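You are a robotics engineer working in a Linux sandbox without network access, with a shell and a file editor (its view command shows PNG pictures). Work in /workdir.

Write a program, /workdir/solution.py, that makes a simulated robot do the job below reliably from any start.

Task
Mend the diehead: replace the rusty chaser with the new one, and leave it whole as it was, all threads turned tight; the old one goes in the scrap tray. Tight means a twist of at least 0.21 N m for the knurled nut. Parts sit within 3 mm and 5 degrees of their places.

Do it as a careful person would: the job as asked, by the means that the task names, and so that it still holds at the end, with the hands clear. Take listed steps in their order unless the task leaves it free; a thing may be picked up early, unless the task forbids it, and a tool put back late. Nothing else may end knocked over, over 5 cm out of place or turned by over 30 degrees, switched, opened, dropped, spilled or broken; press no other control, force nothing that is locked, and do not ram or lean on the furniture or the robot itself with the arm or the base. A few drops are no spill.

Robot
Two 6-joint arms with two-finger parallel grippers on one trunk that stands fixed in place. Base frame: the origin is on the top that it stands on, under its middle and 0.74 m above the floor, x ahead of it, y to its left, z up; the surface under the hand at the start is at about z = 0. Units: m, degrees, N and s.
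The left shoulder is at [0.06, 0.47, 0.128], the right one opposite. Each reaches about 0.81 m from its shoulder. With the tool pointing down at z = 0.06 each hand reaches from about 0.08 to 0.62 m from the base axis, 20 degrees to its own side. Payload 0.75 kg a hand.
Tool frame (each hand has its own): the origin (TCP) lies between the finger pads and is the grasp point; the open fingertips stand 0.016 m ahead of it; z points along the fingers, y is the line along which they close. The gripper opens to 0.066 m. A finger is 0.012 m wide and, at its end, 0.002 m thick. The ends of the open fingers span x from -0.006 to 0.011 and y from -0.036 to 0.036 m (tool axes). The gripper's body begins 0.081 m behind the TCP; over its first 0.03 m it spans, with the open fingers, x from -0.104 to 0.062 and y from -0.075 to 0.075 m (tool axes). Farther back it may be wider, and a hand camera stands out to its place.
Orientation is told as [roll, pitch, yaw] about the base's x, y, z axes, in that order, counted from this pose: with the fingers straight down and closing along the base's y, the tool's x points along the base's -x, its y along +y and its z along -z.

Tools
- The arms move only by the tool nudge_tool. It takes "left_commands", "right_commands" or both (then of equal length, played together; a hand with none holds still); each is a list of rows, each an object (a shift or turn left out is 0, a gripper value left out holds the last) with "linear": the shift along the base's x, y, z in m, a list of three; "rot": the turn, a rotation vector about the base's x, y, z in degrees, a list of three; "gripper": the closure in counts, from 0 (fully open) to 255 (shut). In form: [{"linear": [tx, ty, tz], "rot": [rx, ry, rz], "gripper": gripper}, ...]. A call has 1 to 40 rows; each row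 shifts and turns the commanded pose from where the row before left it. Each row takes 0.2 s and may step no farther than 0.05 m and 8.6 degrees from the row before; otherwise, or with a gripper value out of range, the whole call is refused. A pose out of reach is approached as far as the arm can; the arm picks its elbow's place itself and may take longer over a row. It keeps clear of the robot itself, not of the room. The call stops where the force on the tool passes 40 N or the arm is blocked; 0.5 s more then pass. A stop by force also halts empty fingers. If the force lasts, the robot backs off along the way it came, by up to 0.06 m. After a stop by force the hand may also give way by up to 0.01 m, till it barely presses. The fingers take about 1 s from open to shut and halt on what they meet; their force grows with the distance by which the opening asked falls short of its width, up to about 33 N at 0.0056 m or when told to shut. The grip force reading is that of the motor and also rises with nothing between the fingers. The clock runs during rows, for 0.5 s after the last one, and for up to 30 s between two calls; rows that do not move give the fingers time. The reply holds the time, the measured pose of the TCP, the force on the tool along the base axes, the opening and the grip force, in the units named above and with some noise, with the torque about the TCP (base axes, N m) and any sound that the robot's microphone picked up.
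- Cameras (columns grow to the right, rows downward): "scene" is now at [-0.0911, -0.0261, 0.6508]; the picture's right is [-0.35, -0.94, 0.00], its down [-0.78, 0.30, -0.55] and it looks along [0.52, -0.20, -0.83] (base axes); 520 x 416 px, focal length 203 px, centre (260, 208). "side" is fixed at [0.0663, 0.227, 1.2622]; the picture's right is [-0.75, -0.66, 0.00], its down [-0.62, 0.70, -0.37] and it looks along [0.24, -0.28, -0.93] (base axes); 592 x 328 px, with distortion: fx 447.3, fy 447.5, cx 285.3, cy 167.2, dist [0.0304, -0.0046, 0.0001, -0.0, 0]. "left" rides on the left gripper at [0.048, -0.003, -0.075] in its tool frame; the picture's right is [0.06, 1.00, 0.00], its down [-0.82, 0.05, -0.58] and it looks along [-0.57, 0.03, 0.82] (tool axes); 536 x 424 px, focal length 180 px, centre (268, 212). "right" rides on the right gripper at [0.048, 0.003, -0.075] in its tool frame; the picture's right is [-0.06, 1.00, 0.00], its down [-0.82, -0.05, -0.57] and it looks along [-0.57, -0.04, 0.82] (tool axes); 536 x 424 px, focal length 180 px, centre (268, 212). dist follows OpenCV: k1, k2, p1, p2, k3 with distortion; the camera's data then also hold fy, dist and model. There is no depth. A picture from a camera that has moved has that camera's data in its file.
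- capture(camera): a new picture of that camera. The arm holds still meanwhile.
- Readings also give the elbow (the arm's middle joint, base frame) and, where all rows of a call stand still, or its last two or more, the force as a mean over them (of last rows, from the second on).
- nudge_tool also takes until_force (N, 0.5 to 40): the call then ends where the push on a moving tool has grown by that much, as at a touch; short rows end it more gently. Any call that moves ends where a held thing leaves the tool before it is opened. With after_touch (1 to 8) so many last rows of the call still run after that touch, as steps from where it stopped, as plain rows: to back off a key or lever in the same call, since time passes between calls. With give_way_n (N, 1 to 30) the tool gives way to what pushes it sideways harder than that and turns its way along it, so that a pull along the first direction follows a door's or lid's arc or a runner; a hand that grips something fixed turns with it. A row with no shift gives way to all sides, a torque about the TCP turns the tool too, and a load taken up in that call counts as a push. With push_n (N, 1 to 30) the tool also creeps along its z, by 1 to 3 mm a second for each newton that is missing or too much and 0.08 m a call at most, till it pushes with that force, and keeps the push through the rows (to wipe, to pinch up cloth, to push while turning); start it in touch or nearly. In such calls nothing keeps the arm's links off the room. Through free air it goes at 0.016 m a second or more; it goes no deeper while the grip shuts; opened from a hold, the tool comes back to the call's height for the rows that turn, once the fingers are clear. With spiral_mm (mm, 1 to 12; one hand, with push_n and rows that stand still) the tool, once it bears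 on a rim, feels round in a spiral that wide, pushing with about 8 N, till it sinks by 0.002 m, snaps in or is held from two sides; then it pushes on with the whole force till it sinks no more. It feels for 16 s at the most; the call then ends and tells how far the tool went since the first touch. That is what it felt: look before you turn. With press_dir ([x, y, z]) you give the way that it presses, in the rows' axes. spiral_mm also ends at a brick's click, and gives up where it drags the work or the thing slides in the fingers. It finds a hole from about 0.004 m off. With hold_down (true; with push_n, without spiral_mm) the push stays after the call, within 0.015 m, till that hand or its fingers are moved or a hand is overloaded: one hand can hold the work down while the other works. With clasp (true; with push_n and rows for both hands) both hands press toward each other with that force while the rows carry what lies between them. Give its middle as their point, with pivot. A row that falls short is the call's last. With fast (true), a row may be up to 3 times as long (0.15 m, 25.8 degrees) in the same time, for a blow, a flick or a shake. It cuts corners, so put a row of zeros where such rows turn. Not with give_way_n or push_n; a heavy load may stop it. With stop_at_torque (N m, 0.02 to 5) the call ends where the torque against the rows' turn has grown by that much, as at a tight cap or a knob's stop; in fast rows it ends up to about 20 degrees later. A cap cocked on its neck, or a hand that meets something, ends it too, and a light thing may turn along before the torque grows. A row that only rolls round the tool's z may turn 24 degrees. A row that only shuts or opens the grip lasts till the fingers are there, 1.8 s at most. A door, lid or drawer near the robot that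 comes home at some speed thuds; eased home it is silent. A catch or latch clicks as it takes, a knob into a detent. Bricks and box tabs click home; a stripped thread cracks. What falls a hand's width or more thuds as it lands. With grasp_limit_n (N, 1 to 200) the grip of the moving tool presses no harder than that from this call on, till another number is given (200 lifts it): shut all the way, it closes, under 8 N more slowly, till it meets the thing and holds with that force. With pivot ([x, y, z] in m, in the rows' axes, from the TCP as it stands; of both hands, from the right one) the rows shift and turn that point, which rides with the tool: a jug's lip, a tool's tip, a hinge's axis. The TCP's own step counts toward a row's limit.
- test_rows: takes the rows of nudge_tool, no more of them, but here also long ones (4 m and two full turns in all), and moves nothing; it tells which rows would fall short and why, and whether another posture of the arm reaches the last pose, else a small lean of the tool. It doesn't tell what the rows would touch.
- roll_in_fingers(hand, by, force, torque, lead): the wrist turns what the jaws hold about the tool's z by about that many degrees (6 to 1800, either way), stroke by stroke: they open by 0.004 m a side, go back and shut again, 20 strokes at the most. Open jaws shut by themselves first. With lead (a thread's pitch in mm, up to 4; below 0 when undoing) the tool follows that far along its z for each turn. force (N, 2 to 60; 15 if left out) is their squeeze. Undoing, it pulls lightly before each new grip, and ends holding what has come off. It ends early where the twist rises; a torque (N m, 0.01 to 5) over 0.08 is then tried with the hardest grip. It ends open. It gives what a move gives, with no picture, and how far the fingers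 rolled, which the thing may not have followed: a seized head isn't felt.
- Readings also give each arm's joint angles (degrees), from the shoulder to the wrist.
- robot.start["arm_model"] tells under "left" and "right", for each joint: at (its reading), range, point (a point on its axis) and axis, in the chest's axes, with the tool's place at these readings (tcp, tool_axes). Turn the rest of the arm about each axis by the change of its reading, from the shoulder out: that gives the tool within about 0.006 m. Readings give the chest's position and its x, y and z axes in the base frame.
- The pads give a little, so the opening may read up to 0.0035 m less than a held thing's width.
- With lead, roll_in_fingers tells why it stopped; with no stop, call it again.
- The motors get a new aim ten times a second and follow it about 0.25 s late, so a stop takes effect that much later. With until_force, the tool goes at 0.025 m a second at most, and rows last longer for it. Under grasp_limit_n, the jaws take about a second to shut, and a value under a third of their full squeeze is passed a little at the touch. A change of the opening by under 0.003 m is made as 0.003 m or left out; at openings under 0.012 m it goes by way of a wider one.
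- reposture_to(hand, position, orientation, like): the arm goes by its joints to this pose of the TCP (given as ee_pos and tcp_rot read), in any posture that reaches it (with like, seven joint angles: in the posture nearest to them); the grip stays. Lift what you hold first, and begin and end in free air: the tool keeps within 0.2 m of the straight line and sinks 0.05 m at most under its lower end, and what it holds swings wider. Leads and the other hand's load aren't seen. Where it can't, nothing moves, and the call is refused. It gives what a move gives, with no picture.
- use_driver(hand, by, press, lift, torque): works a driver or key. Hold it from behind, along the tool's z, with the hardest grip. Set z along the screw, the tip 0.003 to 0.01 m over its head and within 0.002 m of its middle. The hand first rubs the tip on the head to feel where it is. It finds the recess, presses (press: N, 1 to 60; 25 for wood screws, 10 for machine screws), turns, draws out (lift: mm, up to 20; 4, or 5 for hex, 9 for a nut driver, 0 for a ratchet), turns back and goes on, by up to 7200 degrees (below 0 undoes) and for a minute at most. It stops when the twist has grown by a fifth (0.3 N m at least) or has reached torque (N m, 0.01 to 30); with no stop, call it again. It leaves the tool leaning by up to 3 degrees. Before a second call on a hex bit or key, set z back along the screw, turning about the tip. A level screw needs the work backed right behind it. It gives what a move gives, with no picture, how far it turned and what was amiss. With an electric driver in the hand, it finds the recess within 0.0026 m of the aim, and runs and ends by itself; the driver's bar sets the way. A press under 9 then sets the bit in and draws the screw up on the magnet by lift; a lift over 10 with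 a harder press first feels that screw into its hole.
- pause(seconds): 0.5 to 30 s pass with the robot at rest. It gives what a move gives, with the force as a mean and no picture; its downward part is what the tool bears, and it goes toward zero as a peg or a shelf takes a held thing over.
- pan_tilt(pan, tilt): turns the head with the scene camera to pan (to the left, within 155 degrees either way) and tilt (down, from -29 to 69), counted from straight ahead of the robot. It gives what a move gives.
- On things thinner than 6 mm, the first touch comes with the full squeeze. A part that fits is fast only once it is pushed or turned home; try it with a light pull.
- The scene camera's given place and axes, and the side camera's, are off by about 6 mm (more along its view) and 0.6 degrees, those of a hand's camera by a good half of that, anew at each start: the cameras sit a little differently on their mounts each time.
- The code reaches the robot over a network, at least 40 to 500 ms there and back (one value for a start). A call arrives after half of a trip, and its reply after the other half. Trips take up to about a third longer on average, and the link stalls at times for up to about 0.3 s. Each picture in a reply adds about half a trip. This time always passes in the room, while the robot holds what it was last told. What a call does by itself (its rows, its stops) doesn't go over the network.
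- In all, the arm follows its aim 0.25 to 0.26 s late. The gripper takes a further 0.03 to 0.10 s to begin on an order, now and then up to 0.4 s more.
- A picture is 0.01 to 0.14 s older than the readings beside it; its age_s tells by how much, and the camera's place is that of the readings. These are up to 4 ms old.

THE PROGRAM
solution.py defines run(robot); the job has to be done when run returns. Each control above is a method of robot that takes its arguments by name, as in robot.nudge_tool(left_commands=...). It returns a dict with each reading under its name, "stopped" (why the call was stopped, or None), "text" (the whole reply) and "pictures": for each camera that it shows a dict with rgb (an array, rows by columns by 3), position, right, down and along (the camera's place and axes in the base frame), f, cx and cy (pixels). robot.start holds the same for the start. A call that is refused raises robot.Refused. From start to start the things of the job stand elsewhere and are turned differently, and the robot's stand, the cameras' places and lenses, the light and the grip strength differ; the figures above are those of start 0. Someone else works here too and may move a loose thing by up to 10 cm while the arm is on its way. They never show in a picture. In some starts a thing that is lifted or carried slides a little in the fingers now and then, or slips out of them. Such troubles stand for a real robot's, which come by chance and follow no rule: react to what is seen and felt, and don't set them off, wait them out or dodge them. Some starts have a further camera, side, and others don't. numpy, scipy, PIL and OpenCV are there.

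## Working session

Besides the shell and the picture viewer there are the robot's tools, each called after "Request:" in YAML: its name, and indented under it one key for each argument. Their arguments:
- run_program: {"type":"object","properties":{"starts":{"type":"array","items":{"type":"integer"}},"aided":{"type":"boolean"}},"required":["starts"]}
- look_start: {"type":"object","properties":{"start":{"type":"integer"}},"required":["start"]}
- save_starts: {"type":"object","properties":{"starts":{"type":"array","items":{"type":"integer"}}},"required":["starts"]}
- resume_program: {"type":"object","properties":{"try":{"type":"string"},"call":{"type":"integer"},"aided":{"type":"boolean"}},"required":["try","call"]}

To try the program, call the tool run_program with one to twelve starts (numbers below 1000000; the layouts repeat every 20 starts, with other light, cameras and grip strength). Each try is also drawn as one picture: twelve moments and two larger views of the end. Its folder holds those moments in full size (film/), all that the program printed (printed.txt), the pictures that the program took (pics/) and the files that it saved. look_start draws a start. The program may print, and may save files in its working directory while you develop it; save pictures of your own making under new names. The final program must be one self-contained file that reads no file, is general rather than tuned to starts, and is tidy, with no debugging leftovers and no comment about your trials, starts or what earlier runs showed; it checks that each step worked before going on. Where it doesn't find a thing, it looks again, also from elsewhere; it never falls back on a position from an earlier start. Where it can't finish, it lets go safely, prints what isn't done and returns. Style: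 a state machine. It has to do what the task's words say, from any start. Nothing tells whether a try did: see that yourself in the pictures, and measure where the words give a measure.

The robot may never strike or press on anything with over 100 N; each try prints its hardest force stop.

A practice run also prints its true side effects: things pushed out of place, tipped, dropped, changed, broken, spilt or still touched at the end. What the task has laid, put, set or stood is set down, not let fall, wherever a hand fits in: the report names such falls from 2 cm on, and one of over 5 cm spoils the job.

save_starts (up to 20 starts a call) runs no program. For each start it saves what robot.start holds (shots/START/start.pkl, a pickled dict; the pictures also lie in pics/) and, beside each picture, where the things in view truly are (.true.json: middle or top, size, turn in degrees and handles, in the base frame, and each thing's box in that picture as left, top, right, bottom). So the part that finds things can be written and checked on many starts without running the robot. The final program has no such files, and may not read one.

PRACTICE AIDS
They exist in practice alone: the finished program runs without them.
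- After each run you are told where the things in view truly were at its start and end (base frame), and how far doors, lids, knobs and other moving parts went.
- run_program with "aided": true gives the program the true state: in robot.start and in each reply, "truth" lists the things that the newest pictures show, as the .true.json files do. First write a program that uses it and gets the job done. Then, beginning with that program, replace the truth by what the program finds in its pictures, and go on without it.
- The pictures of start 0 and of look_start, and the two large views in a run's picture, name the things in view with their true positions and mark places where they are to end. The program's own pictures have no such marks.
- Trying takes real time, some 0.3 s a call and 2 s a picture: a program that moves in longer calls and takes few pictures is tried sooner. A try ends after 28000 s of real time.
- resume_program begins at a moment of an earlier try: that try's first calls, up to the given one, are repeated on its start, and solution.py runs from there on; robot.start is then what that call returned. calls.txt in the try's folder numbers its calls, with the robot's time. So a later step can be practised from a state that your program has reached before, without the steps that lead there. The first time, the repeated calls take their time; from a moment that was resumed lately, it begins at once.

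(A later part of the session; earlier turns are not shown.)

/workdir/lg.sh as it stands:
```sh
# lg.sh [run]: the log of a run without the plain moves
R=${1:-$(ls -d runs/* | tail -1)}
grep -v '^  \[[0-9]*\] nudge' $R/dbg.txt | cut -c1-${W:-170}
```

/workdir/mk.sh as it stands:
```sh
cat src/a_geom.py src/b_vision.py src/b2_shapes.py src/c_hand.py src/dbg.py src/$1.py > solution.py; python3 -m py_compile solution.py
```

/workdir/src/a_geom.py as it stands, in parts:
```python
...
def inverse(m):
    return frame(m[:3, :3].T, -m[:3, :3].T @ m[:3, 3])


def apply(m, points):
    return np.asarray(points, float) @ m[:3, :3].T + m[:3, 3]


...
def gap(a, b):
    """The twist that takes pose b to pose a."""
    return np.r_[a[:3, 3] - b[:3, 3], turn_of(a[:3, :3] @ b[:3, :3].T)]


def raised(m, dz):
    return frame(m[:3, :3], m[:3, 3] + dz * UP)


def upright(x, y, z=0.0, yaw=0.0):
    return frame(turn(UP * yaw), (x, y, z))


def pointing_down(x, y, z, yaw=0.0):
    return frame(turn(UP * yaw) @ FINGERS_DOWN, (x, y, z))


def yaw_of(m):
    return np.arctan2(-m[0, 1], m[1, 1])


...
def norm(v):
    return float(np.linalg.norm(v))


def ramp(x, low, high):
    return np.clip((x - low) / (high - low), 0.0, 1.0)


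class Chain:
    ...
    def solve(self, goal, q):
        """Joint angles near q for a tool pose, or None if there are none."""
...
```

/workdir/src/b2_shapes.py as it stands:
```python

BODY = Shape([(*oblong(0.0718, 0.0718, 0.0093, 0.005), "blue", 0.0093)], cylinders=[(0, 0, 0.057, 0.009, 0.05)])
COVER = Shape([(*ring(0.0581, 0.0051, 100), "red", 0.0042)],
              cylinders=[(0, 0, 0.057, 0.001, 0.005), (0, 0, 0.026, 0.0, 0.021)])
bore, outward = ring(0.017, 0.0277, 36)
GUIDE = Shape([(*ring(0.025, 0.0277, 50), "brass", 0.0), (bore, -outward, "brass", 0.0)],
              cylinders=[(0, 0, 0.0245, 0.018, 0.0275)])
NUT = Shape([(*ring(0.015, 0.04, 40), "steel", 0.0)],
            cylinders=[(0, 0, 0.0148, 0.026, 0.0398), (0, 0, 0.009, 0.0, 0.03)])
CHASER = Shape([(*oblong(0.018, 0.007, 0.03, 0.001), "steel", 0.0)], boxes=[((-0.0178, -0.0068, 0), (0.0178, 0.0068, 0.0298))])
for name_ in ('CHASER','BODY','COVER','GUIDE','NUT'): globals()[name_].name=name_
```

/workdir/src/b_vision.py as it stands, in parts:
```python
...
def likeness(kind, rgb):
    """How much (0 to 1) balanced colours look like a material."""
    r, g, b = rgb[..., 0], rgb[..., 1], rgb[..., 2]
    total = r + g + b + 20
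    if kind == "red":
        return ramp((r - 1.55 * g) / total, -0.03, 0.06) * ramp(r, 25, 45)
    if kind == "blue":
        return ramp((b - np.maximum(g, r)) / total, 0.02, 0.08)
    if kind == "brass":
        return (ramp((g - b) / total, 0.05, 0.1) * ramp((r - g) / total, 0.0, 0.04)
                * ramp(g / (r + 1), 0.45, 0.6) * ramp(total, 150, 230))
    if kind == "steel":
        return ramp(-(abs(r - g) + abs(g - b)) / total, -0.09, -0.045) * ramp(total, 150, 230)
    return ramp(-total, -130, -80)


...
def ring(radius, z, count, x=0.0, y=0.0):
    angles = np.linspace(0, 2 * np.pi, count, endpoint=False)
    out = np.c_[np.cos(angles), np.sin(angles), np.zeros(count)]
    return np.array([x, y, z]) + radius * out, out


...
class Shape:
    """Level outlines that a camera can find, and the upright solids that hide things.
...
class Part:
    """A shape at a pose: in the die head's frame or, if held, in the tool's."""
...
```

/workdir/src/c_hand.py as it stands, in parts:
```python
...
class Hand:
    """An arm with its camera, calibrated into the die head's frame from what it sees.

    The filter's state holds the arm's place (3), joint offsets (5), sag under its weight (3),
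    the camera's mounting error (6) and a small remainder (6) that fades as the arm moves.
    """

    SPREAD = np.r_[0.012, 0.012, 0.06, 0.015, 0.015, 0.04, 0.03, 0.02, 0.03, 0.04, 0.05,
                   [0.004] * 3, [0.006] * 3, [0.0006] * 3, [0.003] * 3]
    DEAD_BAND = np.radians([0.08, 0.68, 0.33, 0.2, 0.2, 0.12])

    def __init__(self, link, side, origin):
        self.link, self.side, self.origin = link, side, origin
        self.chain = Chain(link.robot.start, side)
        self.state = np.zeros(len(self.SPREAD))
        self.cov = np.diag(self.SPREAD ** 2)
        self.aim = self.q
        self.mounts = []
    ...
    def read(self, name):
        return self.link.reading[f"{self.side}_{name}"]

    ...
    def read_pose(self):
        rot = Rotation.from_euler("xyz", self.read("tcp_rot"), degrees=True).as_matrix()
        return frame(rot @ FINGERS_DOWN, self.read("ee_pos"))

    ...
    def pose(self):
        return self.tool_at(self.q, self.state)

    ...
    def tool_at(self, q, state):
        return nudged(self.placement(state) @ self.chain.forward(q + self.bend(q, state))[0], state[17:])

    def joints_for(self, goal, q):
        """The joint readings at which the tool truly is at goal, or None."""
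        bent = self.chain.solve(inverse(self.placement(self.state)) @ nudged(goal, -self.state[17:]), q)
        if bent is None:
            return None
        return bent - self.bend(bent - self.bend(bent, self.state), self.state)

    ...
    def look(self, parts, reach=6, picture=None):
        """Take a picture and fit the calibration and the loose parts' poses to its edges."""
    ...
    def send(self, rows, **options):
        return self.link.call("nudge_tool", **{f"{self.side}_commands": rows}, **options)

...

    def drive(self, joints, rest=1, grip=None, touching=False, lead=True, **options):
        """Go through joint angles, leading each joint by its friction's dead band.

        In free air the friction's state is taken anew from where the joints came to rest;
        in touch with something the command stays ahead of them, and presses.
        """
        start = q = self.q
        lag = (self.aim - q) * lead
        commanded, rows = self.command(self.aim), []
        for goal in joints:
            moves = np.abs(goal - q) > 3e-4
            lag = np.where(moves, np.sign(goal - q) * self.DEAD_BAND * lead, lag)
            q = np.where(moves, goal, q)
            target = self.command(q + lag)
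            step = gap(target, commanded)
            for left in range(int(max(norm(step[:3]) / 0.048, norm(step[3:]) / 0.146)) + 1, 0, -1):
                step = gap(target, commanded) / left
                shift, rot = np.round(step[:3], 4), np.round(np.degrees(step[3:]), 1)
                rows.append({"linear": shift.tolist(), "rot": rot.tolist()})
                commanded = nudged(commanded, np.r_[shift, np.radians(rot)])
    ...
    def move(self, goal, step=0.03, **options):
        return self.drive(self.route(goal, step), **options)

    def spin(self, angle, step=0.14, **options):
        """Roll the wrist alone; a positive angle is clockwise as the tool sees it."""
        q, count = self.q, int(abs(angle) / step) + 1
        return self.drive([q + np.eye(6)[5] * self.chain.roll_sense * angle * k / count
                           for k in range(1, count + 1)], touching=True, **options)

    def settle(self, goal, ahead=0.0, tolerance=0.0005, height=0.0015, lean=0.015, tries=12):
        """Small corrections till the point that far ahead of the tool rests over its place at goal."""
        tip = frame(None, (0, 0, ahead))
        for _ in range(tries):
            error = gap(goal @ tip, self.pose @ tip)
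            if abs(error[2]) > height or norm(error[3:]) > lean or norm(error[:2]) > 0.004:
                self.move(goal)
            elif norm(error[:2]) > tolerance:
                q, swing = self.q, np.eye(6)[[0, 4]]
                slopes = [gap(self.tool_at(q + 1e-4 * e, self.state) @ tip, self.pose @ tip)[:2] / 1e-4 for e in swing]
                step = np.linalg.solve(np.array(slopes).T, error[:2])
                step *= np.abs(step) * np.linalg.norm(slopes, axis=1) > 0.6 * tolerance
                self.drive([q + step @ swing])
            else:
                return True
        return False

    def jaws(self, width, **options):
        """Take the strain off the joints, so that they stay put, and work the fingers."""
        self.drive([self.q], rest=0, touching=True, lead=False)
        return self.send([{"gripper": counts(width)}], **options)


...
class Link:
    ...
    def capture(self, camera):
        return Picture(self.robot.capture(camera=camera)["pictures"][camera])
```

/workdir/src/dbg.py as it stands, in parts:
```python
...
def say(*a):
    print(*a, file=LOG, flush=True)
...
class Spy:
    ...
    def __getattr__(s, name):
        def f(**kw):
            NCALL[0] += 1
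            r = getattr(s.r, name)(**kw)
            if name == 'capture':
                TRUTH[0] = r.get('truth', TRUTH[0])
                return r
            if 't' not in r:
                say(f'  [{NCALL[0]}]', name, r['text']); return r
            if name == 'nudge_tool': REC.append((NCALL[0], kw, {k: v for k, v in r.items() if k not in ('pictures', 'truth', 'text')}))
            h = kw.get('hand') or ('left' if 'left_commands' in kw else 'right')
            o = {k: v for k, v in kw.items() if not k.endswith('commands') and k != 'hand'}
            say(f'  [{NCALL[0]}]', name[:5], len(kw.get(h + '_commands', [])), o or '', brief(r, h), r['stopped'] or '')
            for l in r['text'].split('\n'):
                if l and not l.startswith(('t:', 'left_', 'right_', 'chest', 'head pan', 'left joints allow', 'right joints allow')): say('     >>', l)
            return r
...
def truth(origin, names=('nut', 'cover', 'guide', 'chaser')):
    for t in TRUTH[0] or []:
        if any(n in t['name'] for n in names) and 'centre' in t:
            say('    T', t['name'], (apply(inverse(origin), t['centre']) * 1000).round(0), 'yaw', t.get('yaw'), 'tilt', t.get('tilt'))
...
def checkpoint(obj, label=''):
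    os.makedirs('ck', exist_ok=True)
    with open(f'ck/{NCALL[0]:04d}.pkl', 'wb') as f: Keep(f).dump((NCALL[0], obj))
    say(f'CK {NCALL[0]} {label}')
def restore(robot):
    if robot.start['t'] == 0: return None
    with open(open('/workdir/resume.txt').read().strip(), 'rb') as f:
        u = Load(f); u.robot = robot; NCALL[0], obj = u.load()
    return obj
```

View /workdir/v/a.png

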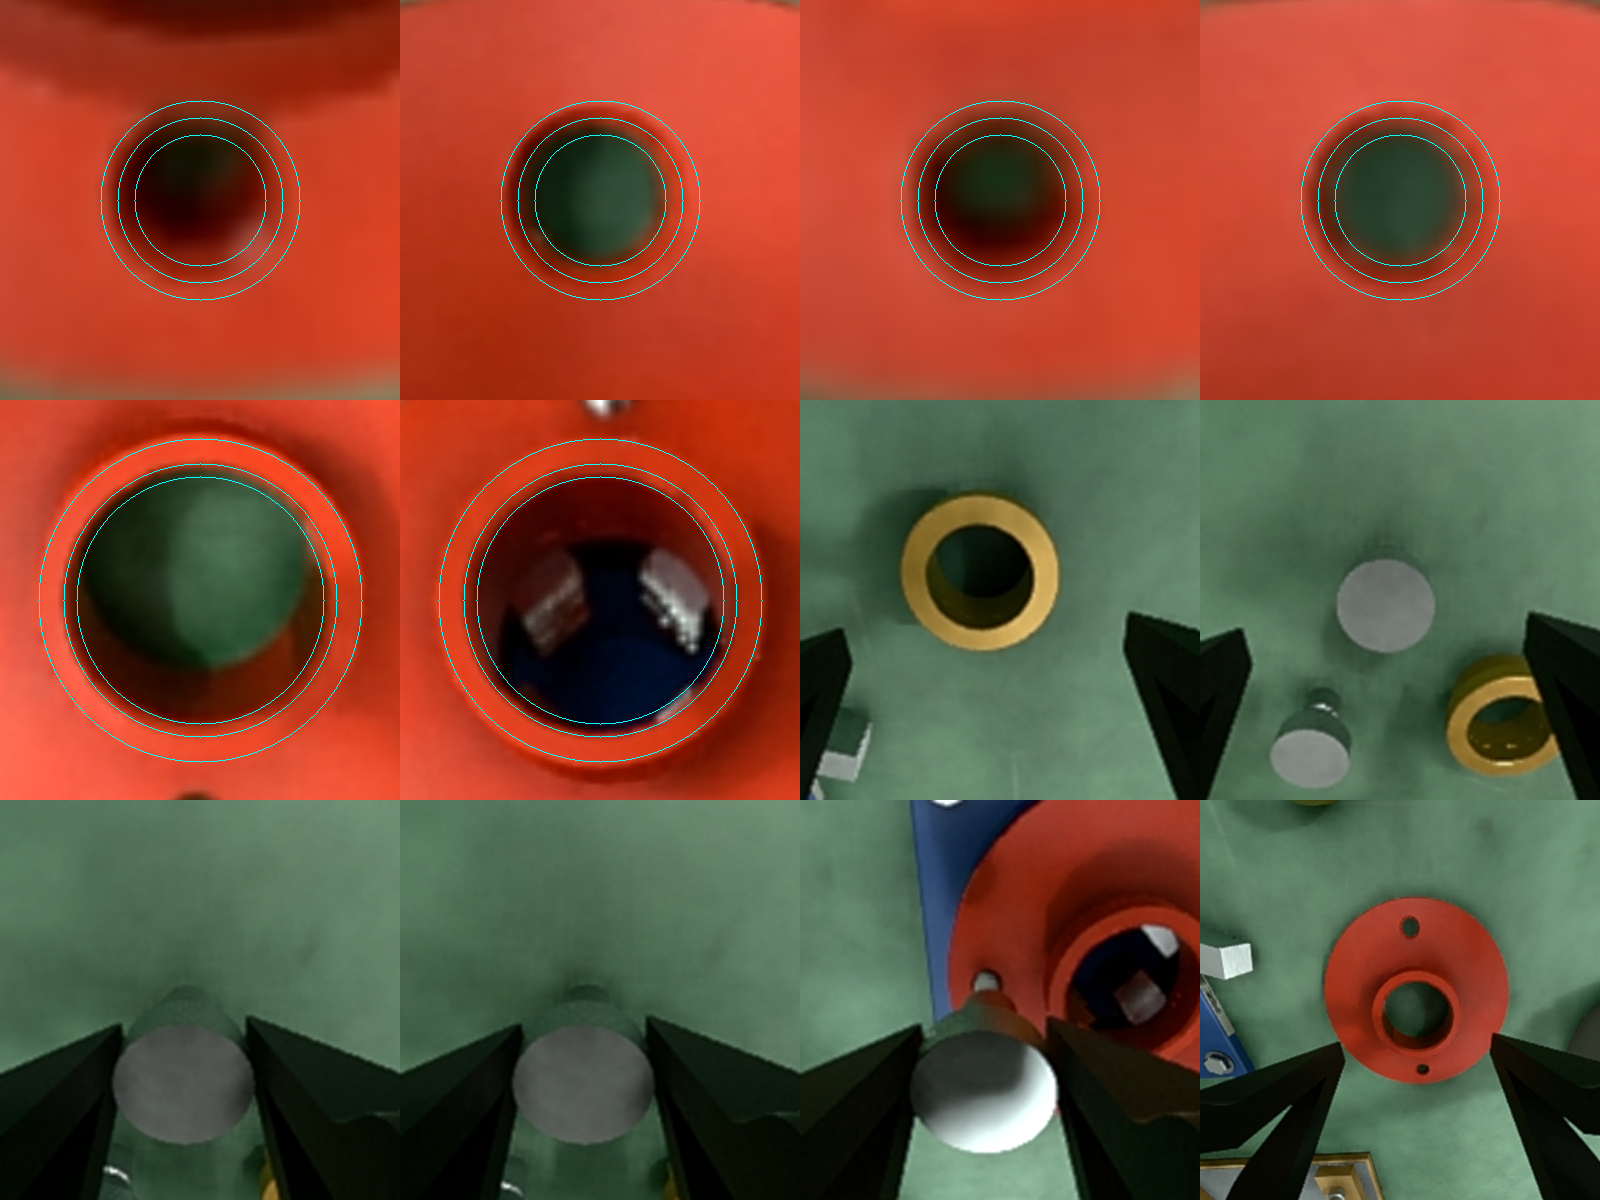

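```bash
cd /workdir && python3 - <<'EOF'
s=open('src/c_hand.py').read()
a=s.index("    def settle(self"); b=s.index("    def jaws(self")
new='''    def slopes(self, q, tip):
        """How each joint shifts a point of the tool."""
        here = apply(self.tool_at(q, self.state), tip)
        return np.array([apply(self.tool_at(q + 1e-4 * e, self.state), tip) - here for e in np.eye(6)]).T / 1e-4

    def swung(self, q, tip, shift):
        """The angles q, changed at the waist and wrist so that the point tip shifts that far sideways."""
        return q + np.linalg.solve(self.slopes(q, tip)[:2, [0, 4]], shift) @ np.eye(6)[[0, 4]]

    def dipped(self, q, tip, depth):
        """The angles q, changed at the shoulder so that the point tip sinks that far."""
        return q - np.eye(6)[1] * depth / self.slopes(q, tip)[2, 1]

    def settle(self, goal, tip=(0.0, 0.0, 0.0), tolerance=0.0007, height=0.002, lean=0.015, tries=16):
        """Small corrections till the point tip of the tool rests at its place at goal."""
        for _ in range(tries):
            error = apply(goal, tip) - apply(self.pose, tip)
            if abs(error[2]) > height or norm(gap(goal, self.pose)[3:]) > lean or norm(error[:2]) > 0.004:
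                self.move(goal)
            elif norm(error[:2]) > tolerance:
                q = self.q
                step = self.swung(q, tip, error[:2]) - q
                step *= np.abs(step) * np.linalg.norm(self.slopes(q, tip), axis=0) > 0.6 * tolerance
                self.drive([q + 0.7 * step], slacken=step == 0)
            else:
                return True
        return False

    def wiggle(self, tip, radius):
        """Circle sideways about the present place, keeping up the push."""
        q = self.q
        swing = np.array([self.swung(q, tip, e) - q for e in np.eye(2)])
        turns = np.linspace(0, 1, 31)[1:]
        size = radius * np.minimum(1.0, np.minimum(2.5 * turns, 8 * (1 - turns)))
        ways = size[:, None] * np.c_[np.cos(6 * np.pi * turns), np.sin(6 * np.pi * turns)]
        return self.drive(q + ways @ swing, touching=True)

'''
s=s[:a]+new+s[b:]
s=s.replace("touching=False, lead=True, **options","touching=False, slacken=False, **options")
s=s.replace("lag = (self.aim - q) * lead","lag = np.where(slacken, 0.0, self.aim - q)").replace(" * self.DEAD_BAND * lead, lag)"," * self.DEAD_BAND, lag)")
s=s.replace("touching=True, lead=False)","touching=True, slacken=True)")
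s=s.replace("[0.08, 0.68, 0.33, 0.2, 0.2, 0.12]","[0.1, 0.7, 0.22, 0.2, 0.17, 0.12]")
open('src/c_hand.py','w').write(s)
s=open('src/b2_shapes.py').read()
s=s.replace('''COVER = Shape([(*ring(0.0581, 0.0051, 100), "red", 0.0042)],''','''def hole(*args):
    points, outward = ring(*args)
    return points, -outward
COVER = Shape([(*ring(0.0581, 0.0051, 100), "red", 0.0042), (*hole(0.0045, 0.0055, 16, 0, 0.045), "red", 0.005), (*hole(0.0045, 0.0055, 16, 0, -0.045), "red", 0.005)],''').replace("(0, 0, 0.057, 0.001, 0.005), (0, 0, 0.026, 0.0, 0.021)","(0, 0, 0.026, 0.0, 0.021)")
open('src/b2_shapes.py','w').write(s)
s=open('src/b_vision.py').read()
s=s.replace("-0.09, -0.045) * ramp(total, 150, 230)","-0.09, -0.045) * ramp(total, 100, 160)")
open('src/b_vision.py','w').write(s)
EOF
cat > src/e6.py <<'EOF'
def run(robot):
    spy=Spy(robot)
    link,H,parts,guide,cover,nl,nr=restore(spy)
    h=H['right']; h.aim=h.q; origin=h.origin
    def hold(p):
        p.pose=inverse(h.pose)@p.pose; p.held=True; p.spread=None
    def at(p): return h.pose@p.pose
    def peck(p,seat,entry,off=(0,0),wig=True):
        tip=p.pose[:3,3]
        E=raised(seat,entry); E[:2,3]+=off
        qe=h.joints_for(E@inverse(p.pose),h.q)
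        h.move(raised(E,0.012)@inverse(p.pose)); h.look(parts)
        G=h.tool_at(h.dipped(qe,tip,-0.004),h.state); h.move(G,step=0.004); h.settle(G,tip,lean=0.012)
        q=h.q; d=at(p)[2,3]-E[2,3]+0.005
        h.drive([h.dipped(q,tip,d*k/4) for k in (1,2,3,4)],touching=True,slacken=True,rest=2)
        def rep(s):
            e=gap(at(p),raised(seat,entry)); say('  **',s,(e[:3]*1000).round(1),np.degrees(e[3:]).round(1),h.read('contact_force')); return e[2]<-0.002
        if rep('dip'): return True
        if not wig: return False
        for r in (0.0015,0.003):
            h.wiggle(tip,r)
            if rep('wiggle'): return True
        return False
    def home(p,seat,press=0.005):
        h.move(raised(seat,-press)@inverse(p.pose),step=0.003,touching=True,rest=2)
        e=gap(at(p),seat); say('  ** home',(e[:3]*1000).round(1),np.degrees(e[3:]).round(1),h.read('contact_force'))
    new=Part(CHASER,upright(-0.092,-0.011,0,np.radians(-21)),np.array([.002,.002,1e-6,1e-6,1e-6,0.05])); parts.append(new)
    Y=np.radians(-21)
    G=pointing_down(-0.092,-0.011,0.09,Y); h.move(G,grip=0.035); h.look(parts)
    G=new.pose@pointing_down(0.003,0,0.0365); h.move(raised(G,0.02)); h.settle(raised(G,0.02),tolerance=0.0015); h.move(G,step=0.008); h.settle(G); h.look(parts)
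    h.jaws(0); hold(new); new.pose[1,3]=0; h.look(parts)
    h.move(raised(G,0.08))
    S=upright(0,0,0,np.radians(135))@upright(0.034,0,0.03)
    h.move(raised(S,0.045)@inverse(new.pose))
    for k,off in enumerate((0,0,0,0.001,-0.001,0.002,-0.002,0)):
        ok=peck(new,S,0.016,(S[:3,:3]@[-0.0015,off,0])[:2]); say('TRIAL',off,ok)
        if ok: home(new,S); h.look(parts); truth(origin,('new',))
        if k<7: h.move(raised(S,0.025)@inverse(new.pose),step=0.004)
    h.jaws(0.03); h.move(raised(h.pose,0.04),step=0.008); parts.remove(new); h.look(parts); truth(origin,('new',))
    cover.spread=np.array([.002,.002,1e-6,1e-6,1e-6,0.05]); parts.append(cover)
    G=cover.pose@pointing_down(0,0,0.11,np.pi/2); h.move(G,grip=0.066); h.look(parts)
    G=cover.pose@pointing_down(0,0,0.0245,np.pi/2); h.move(raised(G,0.03)); h.settle(raised(G,0.03)); h.move(G,step=0.008); h.settle(G); h.look(parts)
    h.jaws(0); hold(cover); cover.spread=np.array([.001,.001,.001,.01,.01,.02]); h.look(parts)
    h.move(raised(G,0.1)); S=upright(0,0,0.06)
    h.move(raised(S,0.04)@inverse(cover.pose))
    for k,off in enumerate(((0,0),(0,0),(0,0),(0.0015,0),(0,0.0015),(-0.002,0.002),(0,0))):
        ok=peck(cover,S,0.014,off); say('TRIAL',off,ok)
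        if ok: home(cover,S); h.look(parts); truth(origin,('cover',))
        if k<6: h.move(raised(S,0.025)@inverse(cover.pose),step=0.004)
    cover.pose=S; cover.held=False; cover.spread=None
    h.jaws(0.066); h.move(raised(h.pose,0.05),step=0.008); h.look(parts); truth(origin,('cover',))
    checkpoint((link,H,parts,guide,cover,nl,nr))
EOF
sh mk.sh e6
```

```text
(no output)
```

Request:
resume_program:
  try: "013_start0"
  call: 319
  aided: true

```text
start 0: the program ran to its end; ended at 919 s after 195 calls; force stops 0; side effects: none; picture: runs/017_start0/film.png
truly, at the start (base frame, m): chaser middle [0.381, -0.091, 0.045], turned -45.0 degrees; chaser middle [0.381, -0.043, 0.045], turned 45.0 degrees; new chaser middle [0.265, -0.078, 0.015], turned -21.0 degrees; die head cover middle [0.357, -0.067, 0.07], turned -90.0 degrees; pipe guide middle [0.357, -0.067, 0.077], turned -90.0 degrees; knurled nut middle [0.357, -0.022, 0.086], turned -90.0 degrees; knurled nut middle [0.357, -0.112, 0.086], turned -90.0 degrees; scrap tray top [0.405, -0.219, 0.004], turned 15.0 degrees; stop rod middle [0.424, 0.15, 0.059], turned -90.0 degrees; taper shank middle [0.337, 0.19, 0.047], turned -90.0 degrees; planet pin middle [0.25, 0.135, 0.036], turned -90.0 degrees; planet pin middle [0.25, 0.182, 0.036], turned -90.0 degrees; sun gear spindle middle [0.424, 0.23, 0.058], turned -90.0 degrees; scrap tray middle [0.405, -0.219, 0.015], turned 15.0 degrees; planet pin middle [0.25, 0.229, 0.036], turned -90.0 degrees; blue banded die middle [0.27, -0.36, 0.011], turned -90.0 degrees
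truly, at the end (base frame, m): chaser middle [0.381, -0.091, 0.045], turned -45.0 degrees; chaser middle [0.381, -0.043, 0.045], turned 45.0 degrees; new chaser middle [0.333, -0.043, 0.045], turned 135.0 degrees; chaser middle [0.333, -0.091, 0.045], turned -135.0 degrees; die head cover middle [0.13, 0.061, 0.011], turned -90.0 degrees; pipe guide middle [0.186, -0.149, 0.014], turned -90.0 degrees; knurled nut middle [0.158, -0.213, 0.02], turned 56.0 degrees; knurled nut middle [0.228, -0.217, 0.02], turned 52.0 degrees; rusty chaser middle [0.404, -0.219, 0.019], turned 135.0 degrees; scrap tray top [0.405, -0.219, 0.004], turned 15.0 degrees; scrap tray middle [0.405, -0.219, 0.015], turned 15.0 degrees; stop rod middle [0.424, 0.15, 0.059], turned -90.0 degrees; planet pin middle [0.25, 0.229, 0.036], turned -90.0 degrees; rod buffer middle [0.25, 0.282, 0.023], turned -90.0 degrees; planet pin middle [0.25, 0.135, 0.036], turned -90.0 degrees; thrust collar middle [0.25, 0.338, 0.016], turned -90.0 degrees
```

```bash
cd /workdir && sh lg.sh | grep -v 'look r' | head -120
```

```text
        CHASER [-92.7 -10.8   0. ] axis [-0.  0.] yaw -20.8 
  settle True 0 [-0.1 -0.   0.5] [ 0.3 -0.3 -0.5]
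  settle True 3 [ 0.  -0.7 -0.8] [-0.1  0.2  0.5]
        CHASER [-92.4 -11.2   0. ] axis [-0.  0.] yaw -21.0 
  settle True 1 [ 0.   0.1 -1.1] [ 0.3  0.1 -0.2]
  ** dip [ 1.8 -1.9 -0.8] [ 0.1  0.  -0. ] [-0.1, -1.6, -0.9]
  ** wiggle [ 2.  -2.5 -3.9] [-0.1  0.2 -0.3] [-1.3, -2.5, -1.4]
TRIAL 0 True
  ** home [ 2.  -0.9  5.2] [ 0.3 -0.3 -0.4] [-2.4, -3.6, 15.2]
    T new chaser [-22.  23.  50.] yaw 135.0 tilt 0
  settle True 1 [-0.1 -0.1  0.1] [-0.1 -0.   0.1]
  ** dip [ 2.1 -1.2 -1.6] [-0.2 -0.2  0.1] [-1.0, -0.8, -0.7]
  ** wiggle [ 2.8 -2.1 -3.6] [-0.4 -0.1 -0.3] [-0.2, -2.0, 0.9]
TRIAL 0 True
  ** home [0.3 0.1 0.3] [-0.  -0.1 -0.2] [-0.6, -1.9, 7.2]
    T new chaser [-24.  24.  45.] yaw 135.0 tilt 0
  settle True 4 [ 0.2 -0.3 -1.6] [ 0.3 -0.  -0.1]
  ** dip [ 2.   0.2 -0.8] [ 0.6 -0.2 -0. ] [-0.8, -0.4, 2.0]
  ** wiggle [ 2.1 -1.3 -6.3] [ 0.1 -0.1 -0. ] [-0.9, -2.2, -0.4]
TRIAL 0 True
  ** home [0.8 0.3 0.2] [ 0.4 -0.1 -0.1] [-0.4, -1.3, 12.6]
    T new chaser [-24.  24.  45.] yaw 135.0 tilt 0
  settle True 1 [-0.2  0.1 -0.8] [ 0.2 -0.  -0.1]
  ** dip [-0.5 -1.7 -0.5] [ 0.3  0.  -0.1] [0.0, 0.0, 0.2]
  ** wiggle [ 0.2 -0.7 -3.4] [ 0.2 -0.1 -0.3] [-0.4, -1.8, 0.2]
TRIAL 0.001 True
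  ** home [ 0.2 -0.2  0.2] [ 0.2 -0.4  0.1] [-0.4, -0.7, 6.3]
    T new chaser [-24.  24.  45.] yaw 135.0 tilt 1
  settle True 10 [0.2 0.4 0.9] [ 0.1 -0.2  0.2]
  ** dip [2.4 0.7 0.4] [ 0.2 -0.2  0.2] [-0.6, -2.8, 0.2]
  ** wiggle [ 1.6  0.5 -0.7] [-0.1 -0.  -0.1] [-1.0, -1.4, 6.6]
  ** wiggle [ 1.7 -0.5 -1.1] [-0.4  0.   0.1] [-2.0, -1.3, 2.4]
TRIAL -0.001 False
  settle True 6 [ 0.2 -0.2 -0.8] [ 0.1 -0.1 -0.3]
  ** dip [ 0.6 -2.4 -1. ] [ 0.  -0.1 -0. ] [0.9, 0.4, 4.4]
  ** wiggle [ 1.8 -2.6 -5.9] [-0.3  0.1 -0.2] [1.4, 2.4, 0.3]
TRIAL 0.002 True
  ** home [ 0.2 -0.2  0.3] [-0.2  0.2  0.1] [-2.4, -3.5, 13.4]
    T new chaser [-24.  24.  45.] yaw 135.0 tilt 0
  settle True 3 [0.3 0.4 0.5] [ 0.2 -0.1  0.1]
  ** dip [2.9 1.4 0.6] [0.1 0.  0. ] [-3.6, -4.7, 1.0]
  ** wiggle [ 1.  -0.6 -1.9] [-0.6  0.4 -0.2] [-2.0, -2.7, -1.4]
  ** wiggle [ 1.2 -0.6 -1. ] [-0.5  0.6  0. ] [1.1, 0.6, -0.1]
TRIAL -0.002 False
  settle True 2 [ 0.3 -0.5  0.1] [-0.2  0.1  0.1]
  ** dip [ 1.6 -0.8 -1.7] [-0.1  0.1 -0.1] [-2.9, -3.0, 3.9]
  ** wiggle [ 1.4 -1.  -7.8] [-0.5  0.2 -0.1] [0.7, 0.6, 1.3]
TRIAL 0 True
  ** home [0.  0.2 0.4] [-0.1  0.2 -0.2] [-2.3, -3.3, 13.5]
    T new chaser [-24.  24.  45.] yaw 135.0 tilt 0
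    T new chaser [-24.  24.  45.] yaw 135.0 tilt 0
        COVER [-201.7   32.5   -0.1] axis [ 0.1 -0. ] yaw 0.6 
  settle True 2 [ 0.2  0.3 -1.6] [ 0.3 -0.2  0.1]
  settle True 2 [-0.4  0.   1.1] [-0.1 -0.2 -0.3]
        COVER [-200.8   31.5   -0.1] axis [ 0.1 -0. ] yaw -0.2 
        COVER [-200.9   31.4   -0.1] axis [ 0.1 -0. ] yaw -0.2 in hand [ 0.7 -1.  25.5][ 0.1 -0.3]
        COVER [-0.4  2.6 86.6] axis [-0.3 -0.3] yaw 0.0 in hand [ 0.7 -1.  25.5][ 0.1 -0.3]
  settle True 0 [ 0.   0.1 -0.4] [-0.2 -0.1  0.2]
  ** dip [ 0.7  0.4 -5.6] [-0.4 -0.   0.2] [0.2, -0.4, 0.4]
TRIAL (0, 0) True
  ** home [ 0.3  0.  -6.6] [ 0.3  0.4 -0.3] [1.0, 2.2, 1.8]
        COVER [ 0.2  0.1 53.8] axis [ 0.4 -0.2] yaw -0.3 in hand [ 0.7 -1.  25.5][ 0.1 -0.3]
    T die head cover [-227.  128.   11.] yaw -90.0 tilt 0
        COVER [-0.1 -0.4 85.2] axis [0.3 0.2] yaw 0.0 in hand [ 0.7 -1.  25.5][ 0.1 -0.3]
  settle True 5 [ 0.1 -0.7 -1.6] [ 0.1  0.  -0.2]
  ** dip [ 0.7 -0.  -2.5] [ 0.2 -0.1 -0.2] [-2.1, -2.9, -1.0]
TRIAL (0, 0) True
  ** home [ 0.7  0.6 -0.8] [ 0.6 -0.4  0.2] [1.0, 0.6, 2.1]
        COVER [ 0.7  0.5 59.4] axis [-0.4 -0.6] yaw 0.2 in hand [ 0.7 -1.  25.5][ 0.1 -0.3]
    T die head cover [-227.  128.   11.] yaw -90.0 tilt 0
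        COVER [ 1.1 -0.6 87.3] axis [-0.3  0.1] yaw 0.0 in hand [ 0.7 -1.  25.5][ 0.1 -0.3]
  settle True 1 [ 0.1  0.6 -0.4] [ 0.1  0.1 -0.4]
  ** dip [-0.3 -0.2 -3.1] [-0.   0.2  0.1] [0.3, 0.4, 1.0]
TRIAL (0, 0) True
  ** home [ 0.4 -1.  -3.3] [-0.2 -0.   0.2] [1.0, 0.5, 1.9]
        COVER [ 0.5 -1.2 56.8] axis [-0.   0.2] yaw 0.2 in hand [ 0.7 -1.  25.5][ 0.1 -0.3]
    T die head cover [-227.  128.   11.] yaw -90.0 tilt 0
        COVER [ 0.8  0.9 88.1] axis [-0.  -0.1] yaw 0.1 in hand [ 0.7 -1.  25.5][ 0.1 -0.3]
  settle True 2 [ 0.2 -0.5 -1.4] [-0.3  0.1  0.3]
  ** dip [ 1.5 -0.2 -3.2] [-0.4  0.2  0.3] [-0.7, -2.2, -0.4]
TRIAL (0.0015, 0) True
  ** home [ 0.1  0.7 -4.3] [0.  0.1 0. ] [-0.5, -1.0, 0.9]
        COVER [-0.   0.7 55.7] axis [ 0.1 -0. ] yaw -0.0 in hand [ 0.7 -1.  25.5][ 0.1 -0.3]
    T die head cover [-227.  128.   11.] yaw -90.0 tilt 0
        COVER [-0.4  1.3 87.5] axis [ 0.2 -0.1] yaw -0.3 in hand [ 0.7 -1.  25.5][ 0.1 -0.3]
  settle True 6 [0.6 0.2 1.1] [-0.1  0.   0.2]
  ** dip [-1.1  0.3 -7.1] [-0.9  0.6  0.3] [-2.7, -2.4, 0.5]
TRIAL (0, 0.0015) True
  ** home [-1.3  1.7 -5.8] [-0.   0.2  0.1] [3.1, 3.6, 0.2]
        COVER [-1.2  1.7 54.1] axis [0.2 0. ] yaw 0.1 in hand [ 0.7 -1.  25.5][ 0.1 -0.3]
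    T die head cover [-227.  128.   11.] yaw -90.0 tilt 0
        COVER [-3.4  3.3 86.5] axis [ 0.1 -0.1] yaw 0.0 in hand [ 0.7 -1.  25.5][ 0.1 -0.3]
  settle True 8 [ 0.4 -0.5  1. ] [0.  0.3 0.1]
  ** dip [-2.1  1.6 -5.5] [-0.4  0.7  0.1] [-2.0, -1.3, 0.2]
TRIAL (-0.002, 0.002) True
  ** home [ 0.2  1.9 -3.5] [ 0.2 -0.   0.1] [-0.2, -0.2, 1.9]
        COVER [ 0.2  2.2 56.7] axis [-0.  -0.3] yaw 0.1 in hand [ 0.7 -1.  25.5][ 0.1 -0.3]
    T die head cover [-227.  128.   11.] yaw -90.0 tilt 0
        COVER [-1.2  0.3 87. ] axis [ 0.3 -0. ] yaw 0.1 in hand [ 0.7 -1.  25.5][ 0.1 -0.3]
  settle True 1 [-0.3 -0.3  1.5] [-0.1 -0.1 -0.2]
  ** dip [-0.4 -0.1 -4.2] [-0.4  0.2 -0.1] [-0.5, -1.6, 0.9]
TRIAL (0, 0) True
  ** home [-0.4  1.9 -6.6] [ 0.3  0.  -0.1] [1.0, 0.3, 0.9]
        COVER [-0.5  2.  53.5] axis [ 0.1 -0.3] yaw -0.1 in hand [ 0.7 -1.  25.5][ 0.1 -0.3]
    T die head cover [-227.  128.   11.] yaw -90.0 tilt 0
    T die head cover [-227.  128.   11.] yaw -90.0 tilt 0
CK 514 
```

```bash
cd /workdir && echo /workdir/runs/017_start0/ck/0514.pkl > resume.txt && python3 - <<'EOF'
s=open('src/e6.py').read()
a=s.index("    new=Part(CHASER"); b=s.index("    cover.spread=np.array([.002")
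s=s[:a]+"    parts.remove(cover); cover.pose=upright(-0.227,0.128,0); h.move(pointing_down(-0.2,0.03,0.12,1.57)); \n"+s[b:]
s=s.replace("h.aim=h.q; ","").replace("d=at(p)[2,3]-E[2,3]+0.005","d=at(p)[2,3]-E[2,3]+press").replace("off=(0,0),wig=True","off=(0,0),wig=True,press=0.008")
s=s.replace("G=cover.pose@pointing_down(0,0,0.11,np.pi/2)","G=cover.pose@pointing_down(0,0,0.08,np.pi/2)")
s=s.replace("h.move(raised(G,0.1)); S=","h.move(raised(G,0.05)); h.move(pointing_down(-0.15,0.03,0.13,1.57)); S=")
s+='''    nut=nr; S=upright(0,-0.045,0.066)
    nut.pose=upright(-0.129,-0.15,0); nut.spread=np.array([.002,.002,1e-6,1e-6,1e-6,1e-6]); parts.append(nut)
    Y=np.radians(170)
    G=nut.pose@pointing_down(0,0,0.085,Y); h.move(raised(G,0.04),grip=0.05); h.move(G); h.look(parts)
    G=nut.pose@pointing_down(0,0,0.036,Y); h.move(raised(G,0.025)); h.settle(raised(G,0.025),tolerance=0.001); h.move(G,step=0.008); h.settle(G); h.look(parts)
    h.jaws(0); hold(nut); nut.pose[1,3]=0; h.look(parts); truth(origin,('nut',))
    h.move(raised(G,0.1))
    checkpoint((link,H,parts,guide,cover,nl,nr))
    for k,off in enumerate(((0,0),(0.001,0),(0,0.002),(-0.003,0))):
        S=upright(0,-0.045,0.066)
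        h.move(raised(S,0.03)@inverse(nut.pose))
        ok=peck(nut,S,0.008,off,wig=False,press=0.006); h.look(parts); truth(origin,('nut',))
        for a in (1.57,1.57,1.57):
            h.spin(a); e=gap(at(nut),S); say('  ** spun',(e[:3]*1000).round(1),np.degrees(e[3:]).round(1),h.read('contact_force'),h.read('moment'))
        h.look(parts); truth(origin,('nut',))
        z=h.pose[2,3]; h.drive([h.dipped(h.q,nut.pose[:3,3],-0.006)],touching=True,rest=2); say('TRIAL',off,'pull',round((h.pose[2,3]-z)*1000,1),h.read('contact_force'))
        h.look(parts); truth(origin,('nut',))
        h.spin(-4.9); say('  unspun',round((h.pose[2,3]-z)*1000,1)); h.move(raised(h.pose,0.012),step=0.004); say('  up',round((h.pose[2,3]-z)*1000,1),h.read('contact_force')); h.spin(0.19)
'''
open('src/e6.py','w').write(s)
EOF
sh mk.sh e6
```

```text
(no output)
```

Request:
resume_program:
  try: "017_start0"
  call: 514
  aided: true

```text
start 0: the program ran to its end; ended at 1206 s after 185 calls; force stops 1, the hardest at 40 N; side effects: dh nut2 is still touched; picture: runs/018_start0/film.png
truly, at the start (base frame, m): chaser middle [0.381, -0.091, 0.045], turned -45.0 degrees; chaser middle [0.381, -0.043, 0.045], turned 45.0 degrees; new chaser middle [0.265, -0.078, 0.015], turned -21.0 degrees; die head cover middle [0.357, -0.067, 0.07], turned -90.0 degrees; pipe guide middle [0.357, -0.067, 0.077], turned -90.0 degrees; knurled nut middle [0.357, -0.022, 0.086], turned -90.0 degrees; knurled nut middle [0.357, -0.112, 0.086], turned -90.0 degrees; scrap tray top [0.405, -0.219, 0.004], turned 15.0 degrees; stop rod middle [0.424, 0.15, 0.059], turned -90.0 degrees; taper shank middle [0.337, 0.19, 0.047], turned -90.0 degrees; planet pin middle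 [0.25, 0.135, 0.036], turned -90.0 degrees; planet pin middle [0.25, 0.182, 0.036], turned -90.0 degrees; sun gear spindle middle [0.424, 0.23, 0.058], turned -90.0 degrees; scrap tray middle [0.405, -0.219, 0.015], turned 15.0 degrees; planet pin middle [0.25, 0.229, 0.036], turned -90.0 degrees; blue banded die middle [0.27, -0.36, 0.011], turned -90.0 degrees
truly, at the end (base frame, m): chaser middle [0.381, -0.091, 0.045], turned -45.0 degrees; chaser middle [0.381, -0.043, 0.045], turned 45.0 degrees; new chaser middle [0.333, -0.043, 0.045], turned 135.0 degrees; chaser middle [0.333, -0.091, 0.045], turned -135.0 degrees; die head cover middle [0.357, -0.067, 0.071], turned -90.0 degrees; pipe guide middle [0.186, -0.149, 0.014], turned -90.0 degrees; knurled nut middle [0.158, -0.213, 0.02], turned 56.0 degrees; knurled nut middle [0.352, -0.115, 0.105], turned 60.0 degrees; rusty chaser middle [0.404, -0.219, 0.019], turned 135.0 degrees; scrap tray top [0.405, -0.219, 0.004], turned 15.0 degrees; scrap tray middle [0.405, -0.219, 0.015], turned 15.0 degrees; planet pin middle [0.25, 0.229, 0.036], turned -90.0 degrees; rod buffer middle [0.25, 0.282, 0.023], turned -90.0 degrees; thrust collar middle [0.25, 0.338, 0.016], turned -90.0 degrees; planet pin middle [0.25, 0.182, 0.036], turned -90.0 degrees; flanged bush middle [0.25, 0.396, 0.021], turned -90.0 degrees
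```

```bash
cd /workdir && sh lg.sh | grep -v 'look r\|COVER \[\|T knurled nut .-199' | head -120
```

```text
  settle True 3 [0.4 0.5 2. ] [-0.2 -0.2 -0.2]
  settle True 2 [-0.2  0.7 -0.3] [-0.3  0.2  0. ]
  settle True 7 [0.5 0.5 1.3] [ 0.1 -0.   0. ]
  ** dip [ 0.1  0.  -5.4] [ 0.5  0.3 -0.6] [-0.1, 1.4, -3.2]
TRIAL (0, 0) True
  ** home [0.3 0.4 0.2] [ 0.3 -0.3 -0.2] [0.9, 0.6, 11.4]
    T die head cover [ 0.  0. 71.] yaw -90.0 tilt 0
  settle True 0 [0.3 0.  2. ] [ 0.1 -0.1 -0.3]
  ** dip [ 0.2  0.3 -3.7] [ 1.   0.1 -0.2] [-1.1, -2.2, -4.3]
TRIAL (0, 0) True
  ** home [0.3 0.9 0.7] [ 0.9 -0.3  0. ] [0.7, 0.2, -1.8]
    T die head cover [ 0.  0. 71.] yaw -90.0 tilt 1
  settle True 7 [-0.5  0.3 -1.2] [ 0.1 -0.  -0.1]
  ** dip [-0.5  0.1 -0.3] [ 0.1 -0.2 -0.1] [0.8, 0.1, -3.1]
  ** wiggle [-0.  -0.4 -3.6] [-0.3 -0.1 -0.1] [-2.0, -3.2, -5.1]
TRIAL (0, 0) True
  ** home [0.8 0.1 1.2] [ 0.3 -0.4  0. ] [0.5, 1.3, -3.5]
    T die head cover [ 0.  0. 72.] yaw -90.0 tilt 0
  settle True 1 [ 0.2 -0.  -0.4] [ 0.2  0.2 -0.1]
  ** dip [ 0.4 -0.  -9.2] [ 0.3  0.7 -0.2] [-2.1, -2.1, -4.8]
TRIAL (0.0015, 0) True
  ** home [ 0.7  0.5 -0. ] [ 0.2  0.  -0.1] [-0.7, -0.8, 11.6]
    T die head cover [ 1.  0. 71.] yaw -90.0 tilt 0
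  settle True 5 [ 0.1 -0.6  0.6] [-0.1  0.1 -0.1]
  ** dip [ 0.1  0.3 -3.6] [-0.3  0.6 -0. ] [-1.3, -2.8, -3.9]
TRIAL (0, 0.0015) True
  ** home [0.5 0.7 0. ] [ 0.1  0.  -0. ] [1.5, 0.6, 6.1]
    T die head cover [ 0.  0. 71.] yaw -90.0 tilt 0
  settle True 7 [-0.3  0.3  1.4] [-0.   0.1  0.1]
  ** dip [-0.2  0.4 -1. ] [-0.1  0.2 -0. ] [1.5, -0.4, -1.5]
  ** wiggle [-0.1 -0.4 -6.1] [-0.5  0.6 -0. ] [-2.0, -2.6, -5.0]
TRIAL (-0.002, 0.002) True
  ** home [0.3 0.1 0.1] [ 0.1  0.  -0.1] [4.2, 3.9, -0.3]
    T die head cover [ 0.  0. 71.] yaw -90.0 tilt 0
  settle True 4 [-0.4  0.4  0.4] [ 0.2 -0.1  0. ]
  ** dip [ 0.8  1.2 -0. ] [ 0.7 -0.3 -0.6] [-2.6, -3.3, 0.5]
  ** wiggle [ 0.4  0.7 -4.2] [ 0.3  0.  -0.3] [-4.4, -6.2, -4.2]
TRIAL (0, 0) True
  ** home [0.6 0.8 0.6] [ 0.6 -0.4 -0. ] [-1.3, -2.4, 1.1]
    T die head cover [ 0.  0. 71.] yaw -90.0 tilt 1
    T die head cover [ 0.  0. 71.] yaw -90.0 tilt 0
CK 617 
        NUT [-129.4 -150.1    0. ] axis [ 0. -0.] yaw 0.0 
  settle True 0 [-0.5  0.3  0.7] [-0.1 -0.1  0.2]
  settle True 5 [-0.4 -0.1 -0.1] [ 0.  -0.7  0.1]
        NUT [-129.6 -150.5   -0. ] axis [0. 0.] yaw -0.0 
    T knurled nut [-129. -150.   20.] yaw 53.0 tilt 0
CK 632 
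  settle True 3 [-0.1 -0.  -1.7] [-0.4  0.1 -0. ]
  ** dip [-0.3 -0.7  0.5] [-0.2 -0.2  0.1] [-4.0, -4.8, 4.1]
    T knurled nut [  0. -45.  93.] yaw 55.0 tilt 0
  ** spun [ 0.8 -0.7  8. ] [  0.5  -1.  -89.2] [-4.9, -5.5, 6.5] [-0.07, 0.2, 0.06]
  ** spun [ 0.7 -1.5  7.6] [   2.1   -1.8 -179. ] [0.7, 0.6, 4.4] [-0.43, 0.05, 0.07]
  ** spun [ 0.  -1.6  7.1] [-1.2  0.8 90.9] [0.3, 0.6, 9.1] [-0.15, 0.3, 0.1]
    T knurled nut [  0. -45.  93.] yaw 146.0 tilt 0
TRIAL (0, 0) pull 0.3 [6.4, 6.7, -4.2]
    T knurled nut [  0. -45.  93.] yaw 146.0 tilt 0
  unspun 4.0
  up 15.7 [0.8, 0.5, -3.4]
  settle True 0 [-0.3 -0.1 -1.5] [-0.3  0.1  0.1]
  ** dip [-0.1 -0.8  0.1] [-0.2 -0.   0.2] [-5.6, -6.7, 8.7]
    T knurled nut [  0. -45.  93.] yaw 56.0 tilt 0
  ** spun [ 0.1 -0.5  7.7] [  0.8  -0.5 -89.5] [-5.0, -3.6, 8.4] [0.09, 0.16, 0.04]
  ** spun [ 0.3 -1.2  7.5] [   1.7   -1.4 -179.4] [-1.2, -1.9, 7.2] [-0.01, 0.07, 0.03]
  ** spun [-0.2 -1.2  7. ] [-1.1  0.9 90.8] [1.1, 1.3, 10.4] [-0.12, 0.4, 0.03]
    T knurled nut [  0. -45.  93.] yaw 147.0 tilt 0
TRIAL (0.001, 0) pull 0.2 [6.3, 7.7, -4.5]
    T knurled nut [  0. -45.  93.] yaw 147.0 tilt 0
  unspun 2.6
  up 11.9 [0.3, 0.8, -2.9]
  settle True 2 [ 0.6  0.7 -0.8] [-0.3  0.3 -0.1]
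     >> stops so far: 1, the hardest at 40 N
     >> stopped in row 3 (right hand): the force on the tool passed its limit at 40 N (the readings are from after the stop); the commanded pose is now the measured one
  ** dip [ 0.1 -0.8  1.5] [-0.6  0.3 -0.2] [-1.3, -2.3, 3.9]
    T knurled nut [  0. -45.  93.] yaw 57.0 tilt 0
     >> stops so far: 1, the hardest at 40 N
  ** spun [-0.1 -0.8  9.4] [  0.3  -0.4 -90. ] [-2.4, -3.0, -3.6] [0.16, 0.23, 0.04]
     >> stops so far: 1, the hardest at 40 N
  ** spun [-0.1 -0.7  9.2] [   1.2   -1.2 -179.4] [0.1, 2.4, -3.1] [0.03, 0.16, 0.04]
     >> stops so far: 1, the hardest at 40 N
  ** spun [ 0.  -0.8  8.9] [-1.1  1.  91.4] [3.3, 3.6, 1.6] [-0.12, 0.27, 0.04]
    T knurled nut [  0. -45.  93.] yaw 149.0 tilt 0
     >> stops so far: 1, the hardest at 40 N
TRIAL (0, 0.002) pull 0.1 [6.7, 7.6, -7.7]
    T knurled nut [  0. -45.  93.] yaw 148.0 tilt 0
     >> stops so far: 1, the hardest at 40 N
  unspun 6.2
     >> stops so far: 1, the hardest at 40 N
  up 17.5 [0.1, 0.5, -3.2]
     >> stops so far: 1, the hardest at 40 N
     >> stops so far: 1, the hardest at 40 N
     >> stops so far: 1, the hardest at 40 N
     >> stops so far: 1, the hardest at 40 N
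     >> stops so far: 1, the hardest at 40 N
     >> stops so far: 1, the hardest at 40 N
  settle True 2 [0.1 0.  1.1] [ 0.1 -0.3 -0. ]
     >> stops so far: 1, the hardest at 40 N
  ** dip [-0.2 -0.1  4.5] [ 0.3 -0.7 -0.1] [-2.3, -3.1, 14.5]
    T knurled nut [  0. -45.  93.] yaw 58.0 tilt 0
     >> stops so far: 1, the hardest at 40 N
  ** spun [ 0.6  0.6 12.2] [  2.1  -0.  -89.2] [-1.7, -2.3, 14.6] [-0.29, -0.07, 0.08]
     >> stops so far: 1, the hardest at 40 N
  ** spun [ 1.4 -0.5 11.4] [   4.3    0.8 -178.4] [1.8, 1.4, 15.5] [-0.48, 0.13, 0.05]
     >> stops so far: 1, the hardest at 40 N
  ** spun [ 0.7 -1.4 10.6] [-2.1 -1.2 91.7] [-1.4, -2.2, 13.2] [-0.06, 0.05, 0.02]
    T knurled nut [  0. -45.  93.] yaw 149.0 tilt 0
     >> stops so far: 1, the hardest at 40 N
TRIAL (-0.003, 0) pull 0.4 [7.4, 8.7, -8.1]
    T knurled nut [  0. -45.  93.] yaw 149.0 tilt 0
     >> stops so far: 1, the hardest at 40 N
  unspun 4.4
     >> stops so far: 1, the hardest at 40 N
  up 11.2 [0.6, -0.3, -2.9]
     >> stops so far: 1, the hardest at 40 N
```

```bash
cd /workdir && echo /workdir/runs/018_start0/ck/0632.pkl > resume.txt && python3 - <<'EOF'
s=open('src/e6.py').read()
a=s.index("    parts.remove(cover)")
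s=s[:a]+'''    nut=nr; S=upright(0,-0.045,0.066)
    h.move(raised(S,0.03)@inverse(nut.pose))
    ok=peck(nut,S,0.008,wig=False,press=0.004); h.look(parts); truth(origin,('nut',))
    Y=yaw_of(h.pose); nut.pose=raised(S,0.0075); nut.held=False
    for k in range(12):
        q0=h.q[5]
        r=h.spin(4.8,stop_at_torque=0.15,rest=3); say('  ** spun',np.degrees(h.q[5]-q0).round(1),h.read('moment'),(h.pose[:3,3]*1000).round(1),np.degrees(h.pose[:2,2]).round(1))
        if r['stopped']: break
        h.jaws(0.045); h.spin(-4.8); say('  back',(h.pose[:3,3]*1000).round(1),np.degrees(h.pose[:2,2]).round(1))
        nut.spread=np.array([1e-6,1e-6,.003,1e-6,1e-6,1e-6]); h.look(parts); truth(origin,('nut',))
        G=pointing_down(0,-0.045,nut.pose[2,3]+0.036,Y); h.settle(G,tolerance=0.001); h.jaws(0)
    h.look(parts); truth(origin,('nut',))
    h.jaws(0.045); G=pointing_down(0,-0.045,0.102,1.57); h.move(G); h.settle(G,tolerance=0.001); h.jaws(0)
    checkpoint((link,H,parts,guide,cover,nl,nr))
    q0=h.q[5]; a0=h.aim[5]
    for k in list(range(1,16)):
        h.send([{"rot":list(np.round(h.read_pose[:3,2]*3,1))}]+[{"linear":[0,0,0]}]*3)
        say('  ** step',k*3,np.degrees(h.q[5]-q0).round(1),h.read('moment')); h.link.capture('right'); truth(origin,('nut',))
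        if h.read('moment')[2]>0.62: break
    h.jaws(0.045); h.jaws(0); q0=h.q[5]
    for k in list(range(1,16)):
        h.send([{"rot":list(np.round(h.read_pose[:3,2]*-3,1))}]+[{"linear":[0,0,0]}]*3)
        say('  ** step',-k*3,np.degrees(h.q[5]-q0).round(1),h.read('moment')); h.link.capture('right'); truth(origin,('nut',))
'''
open('src/e6.py','w').write(s)
s=open('src/dbg.py').read()
s=s.replace("'left joints allow',","'stops so far', 'left joints allow',")
open('src/dbg.py','w').write(s)
EOF
sh mk.sh e6
```

```text
(no output)
```

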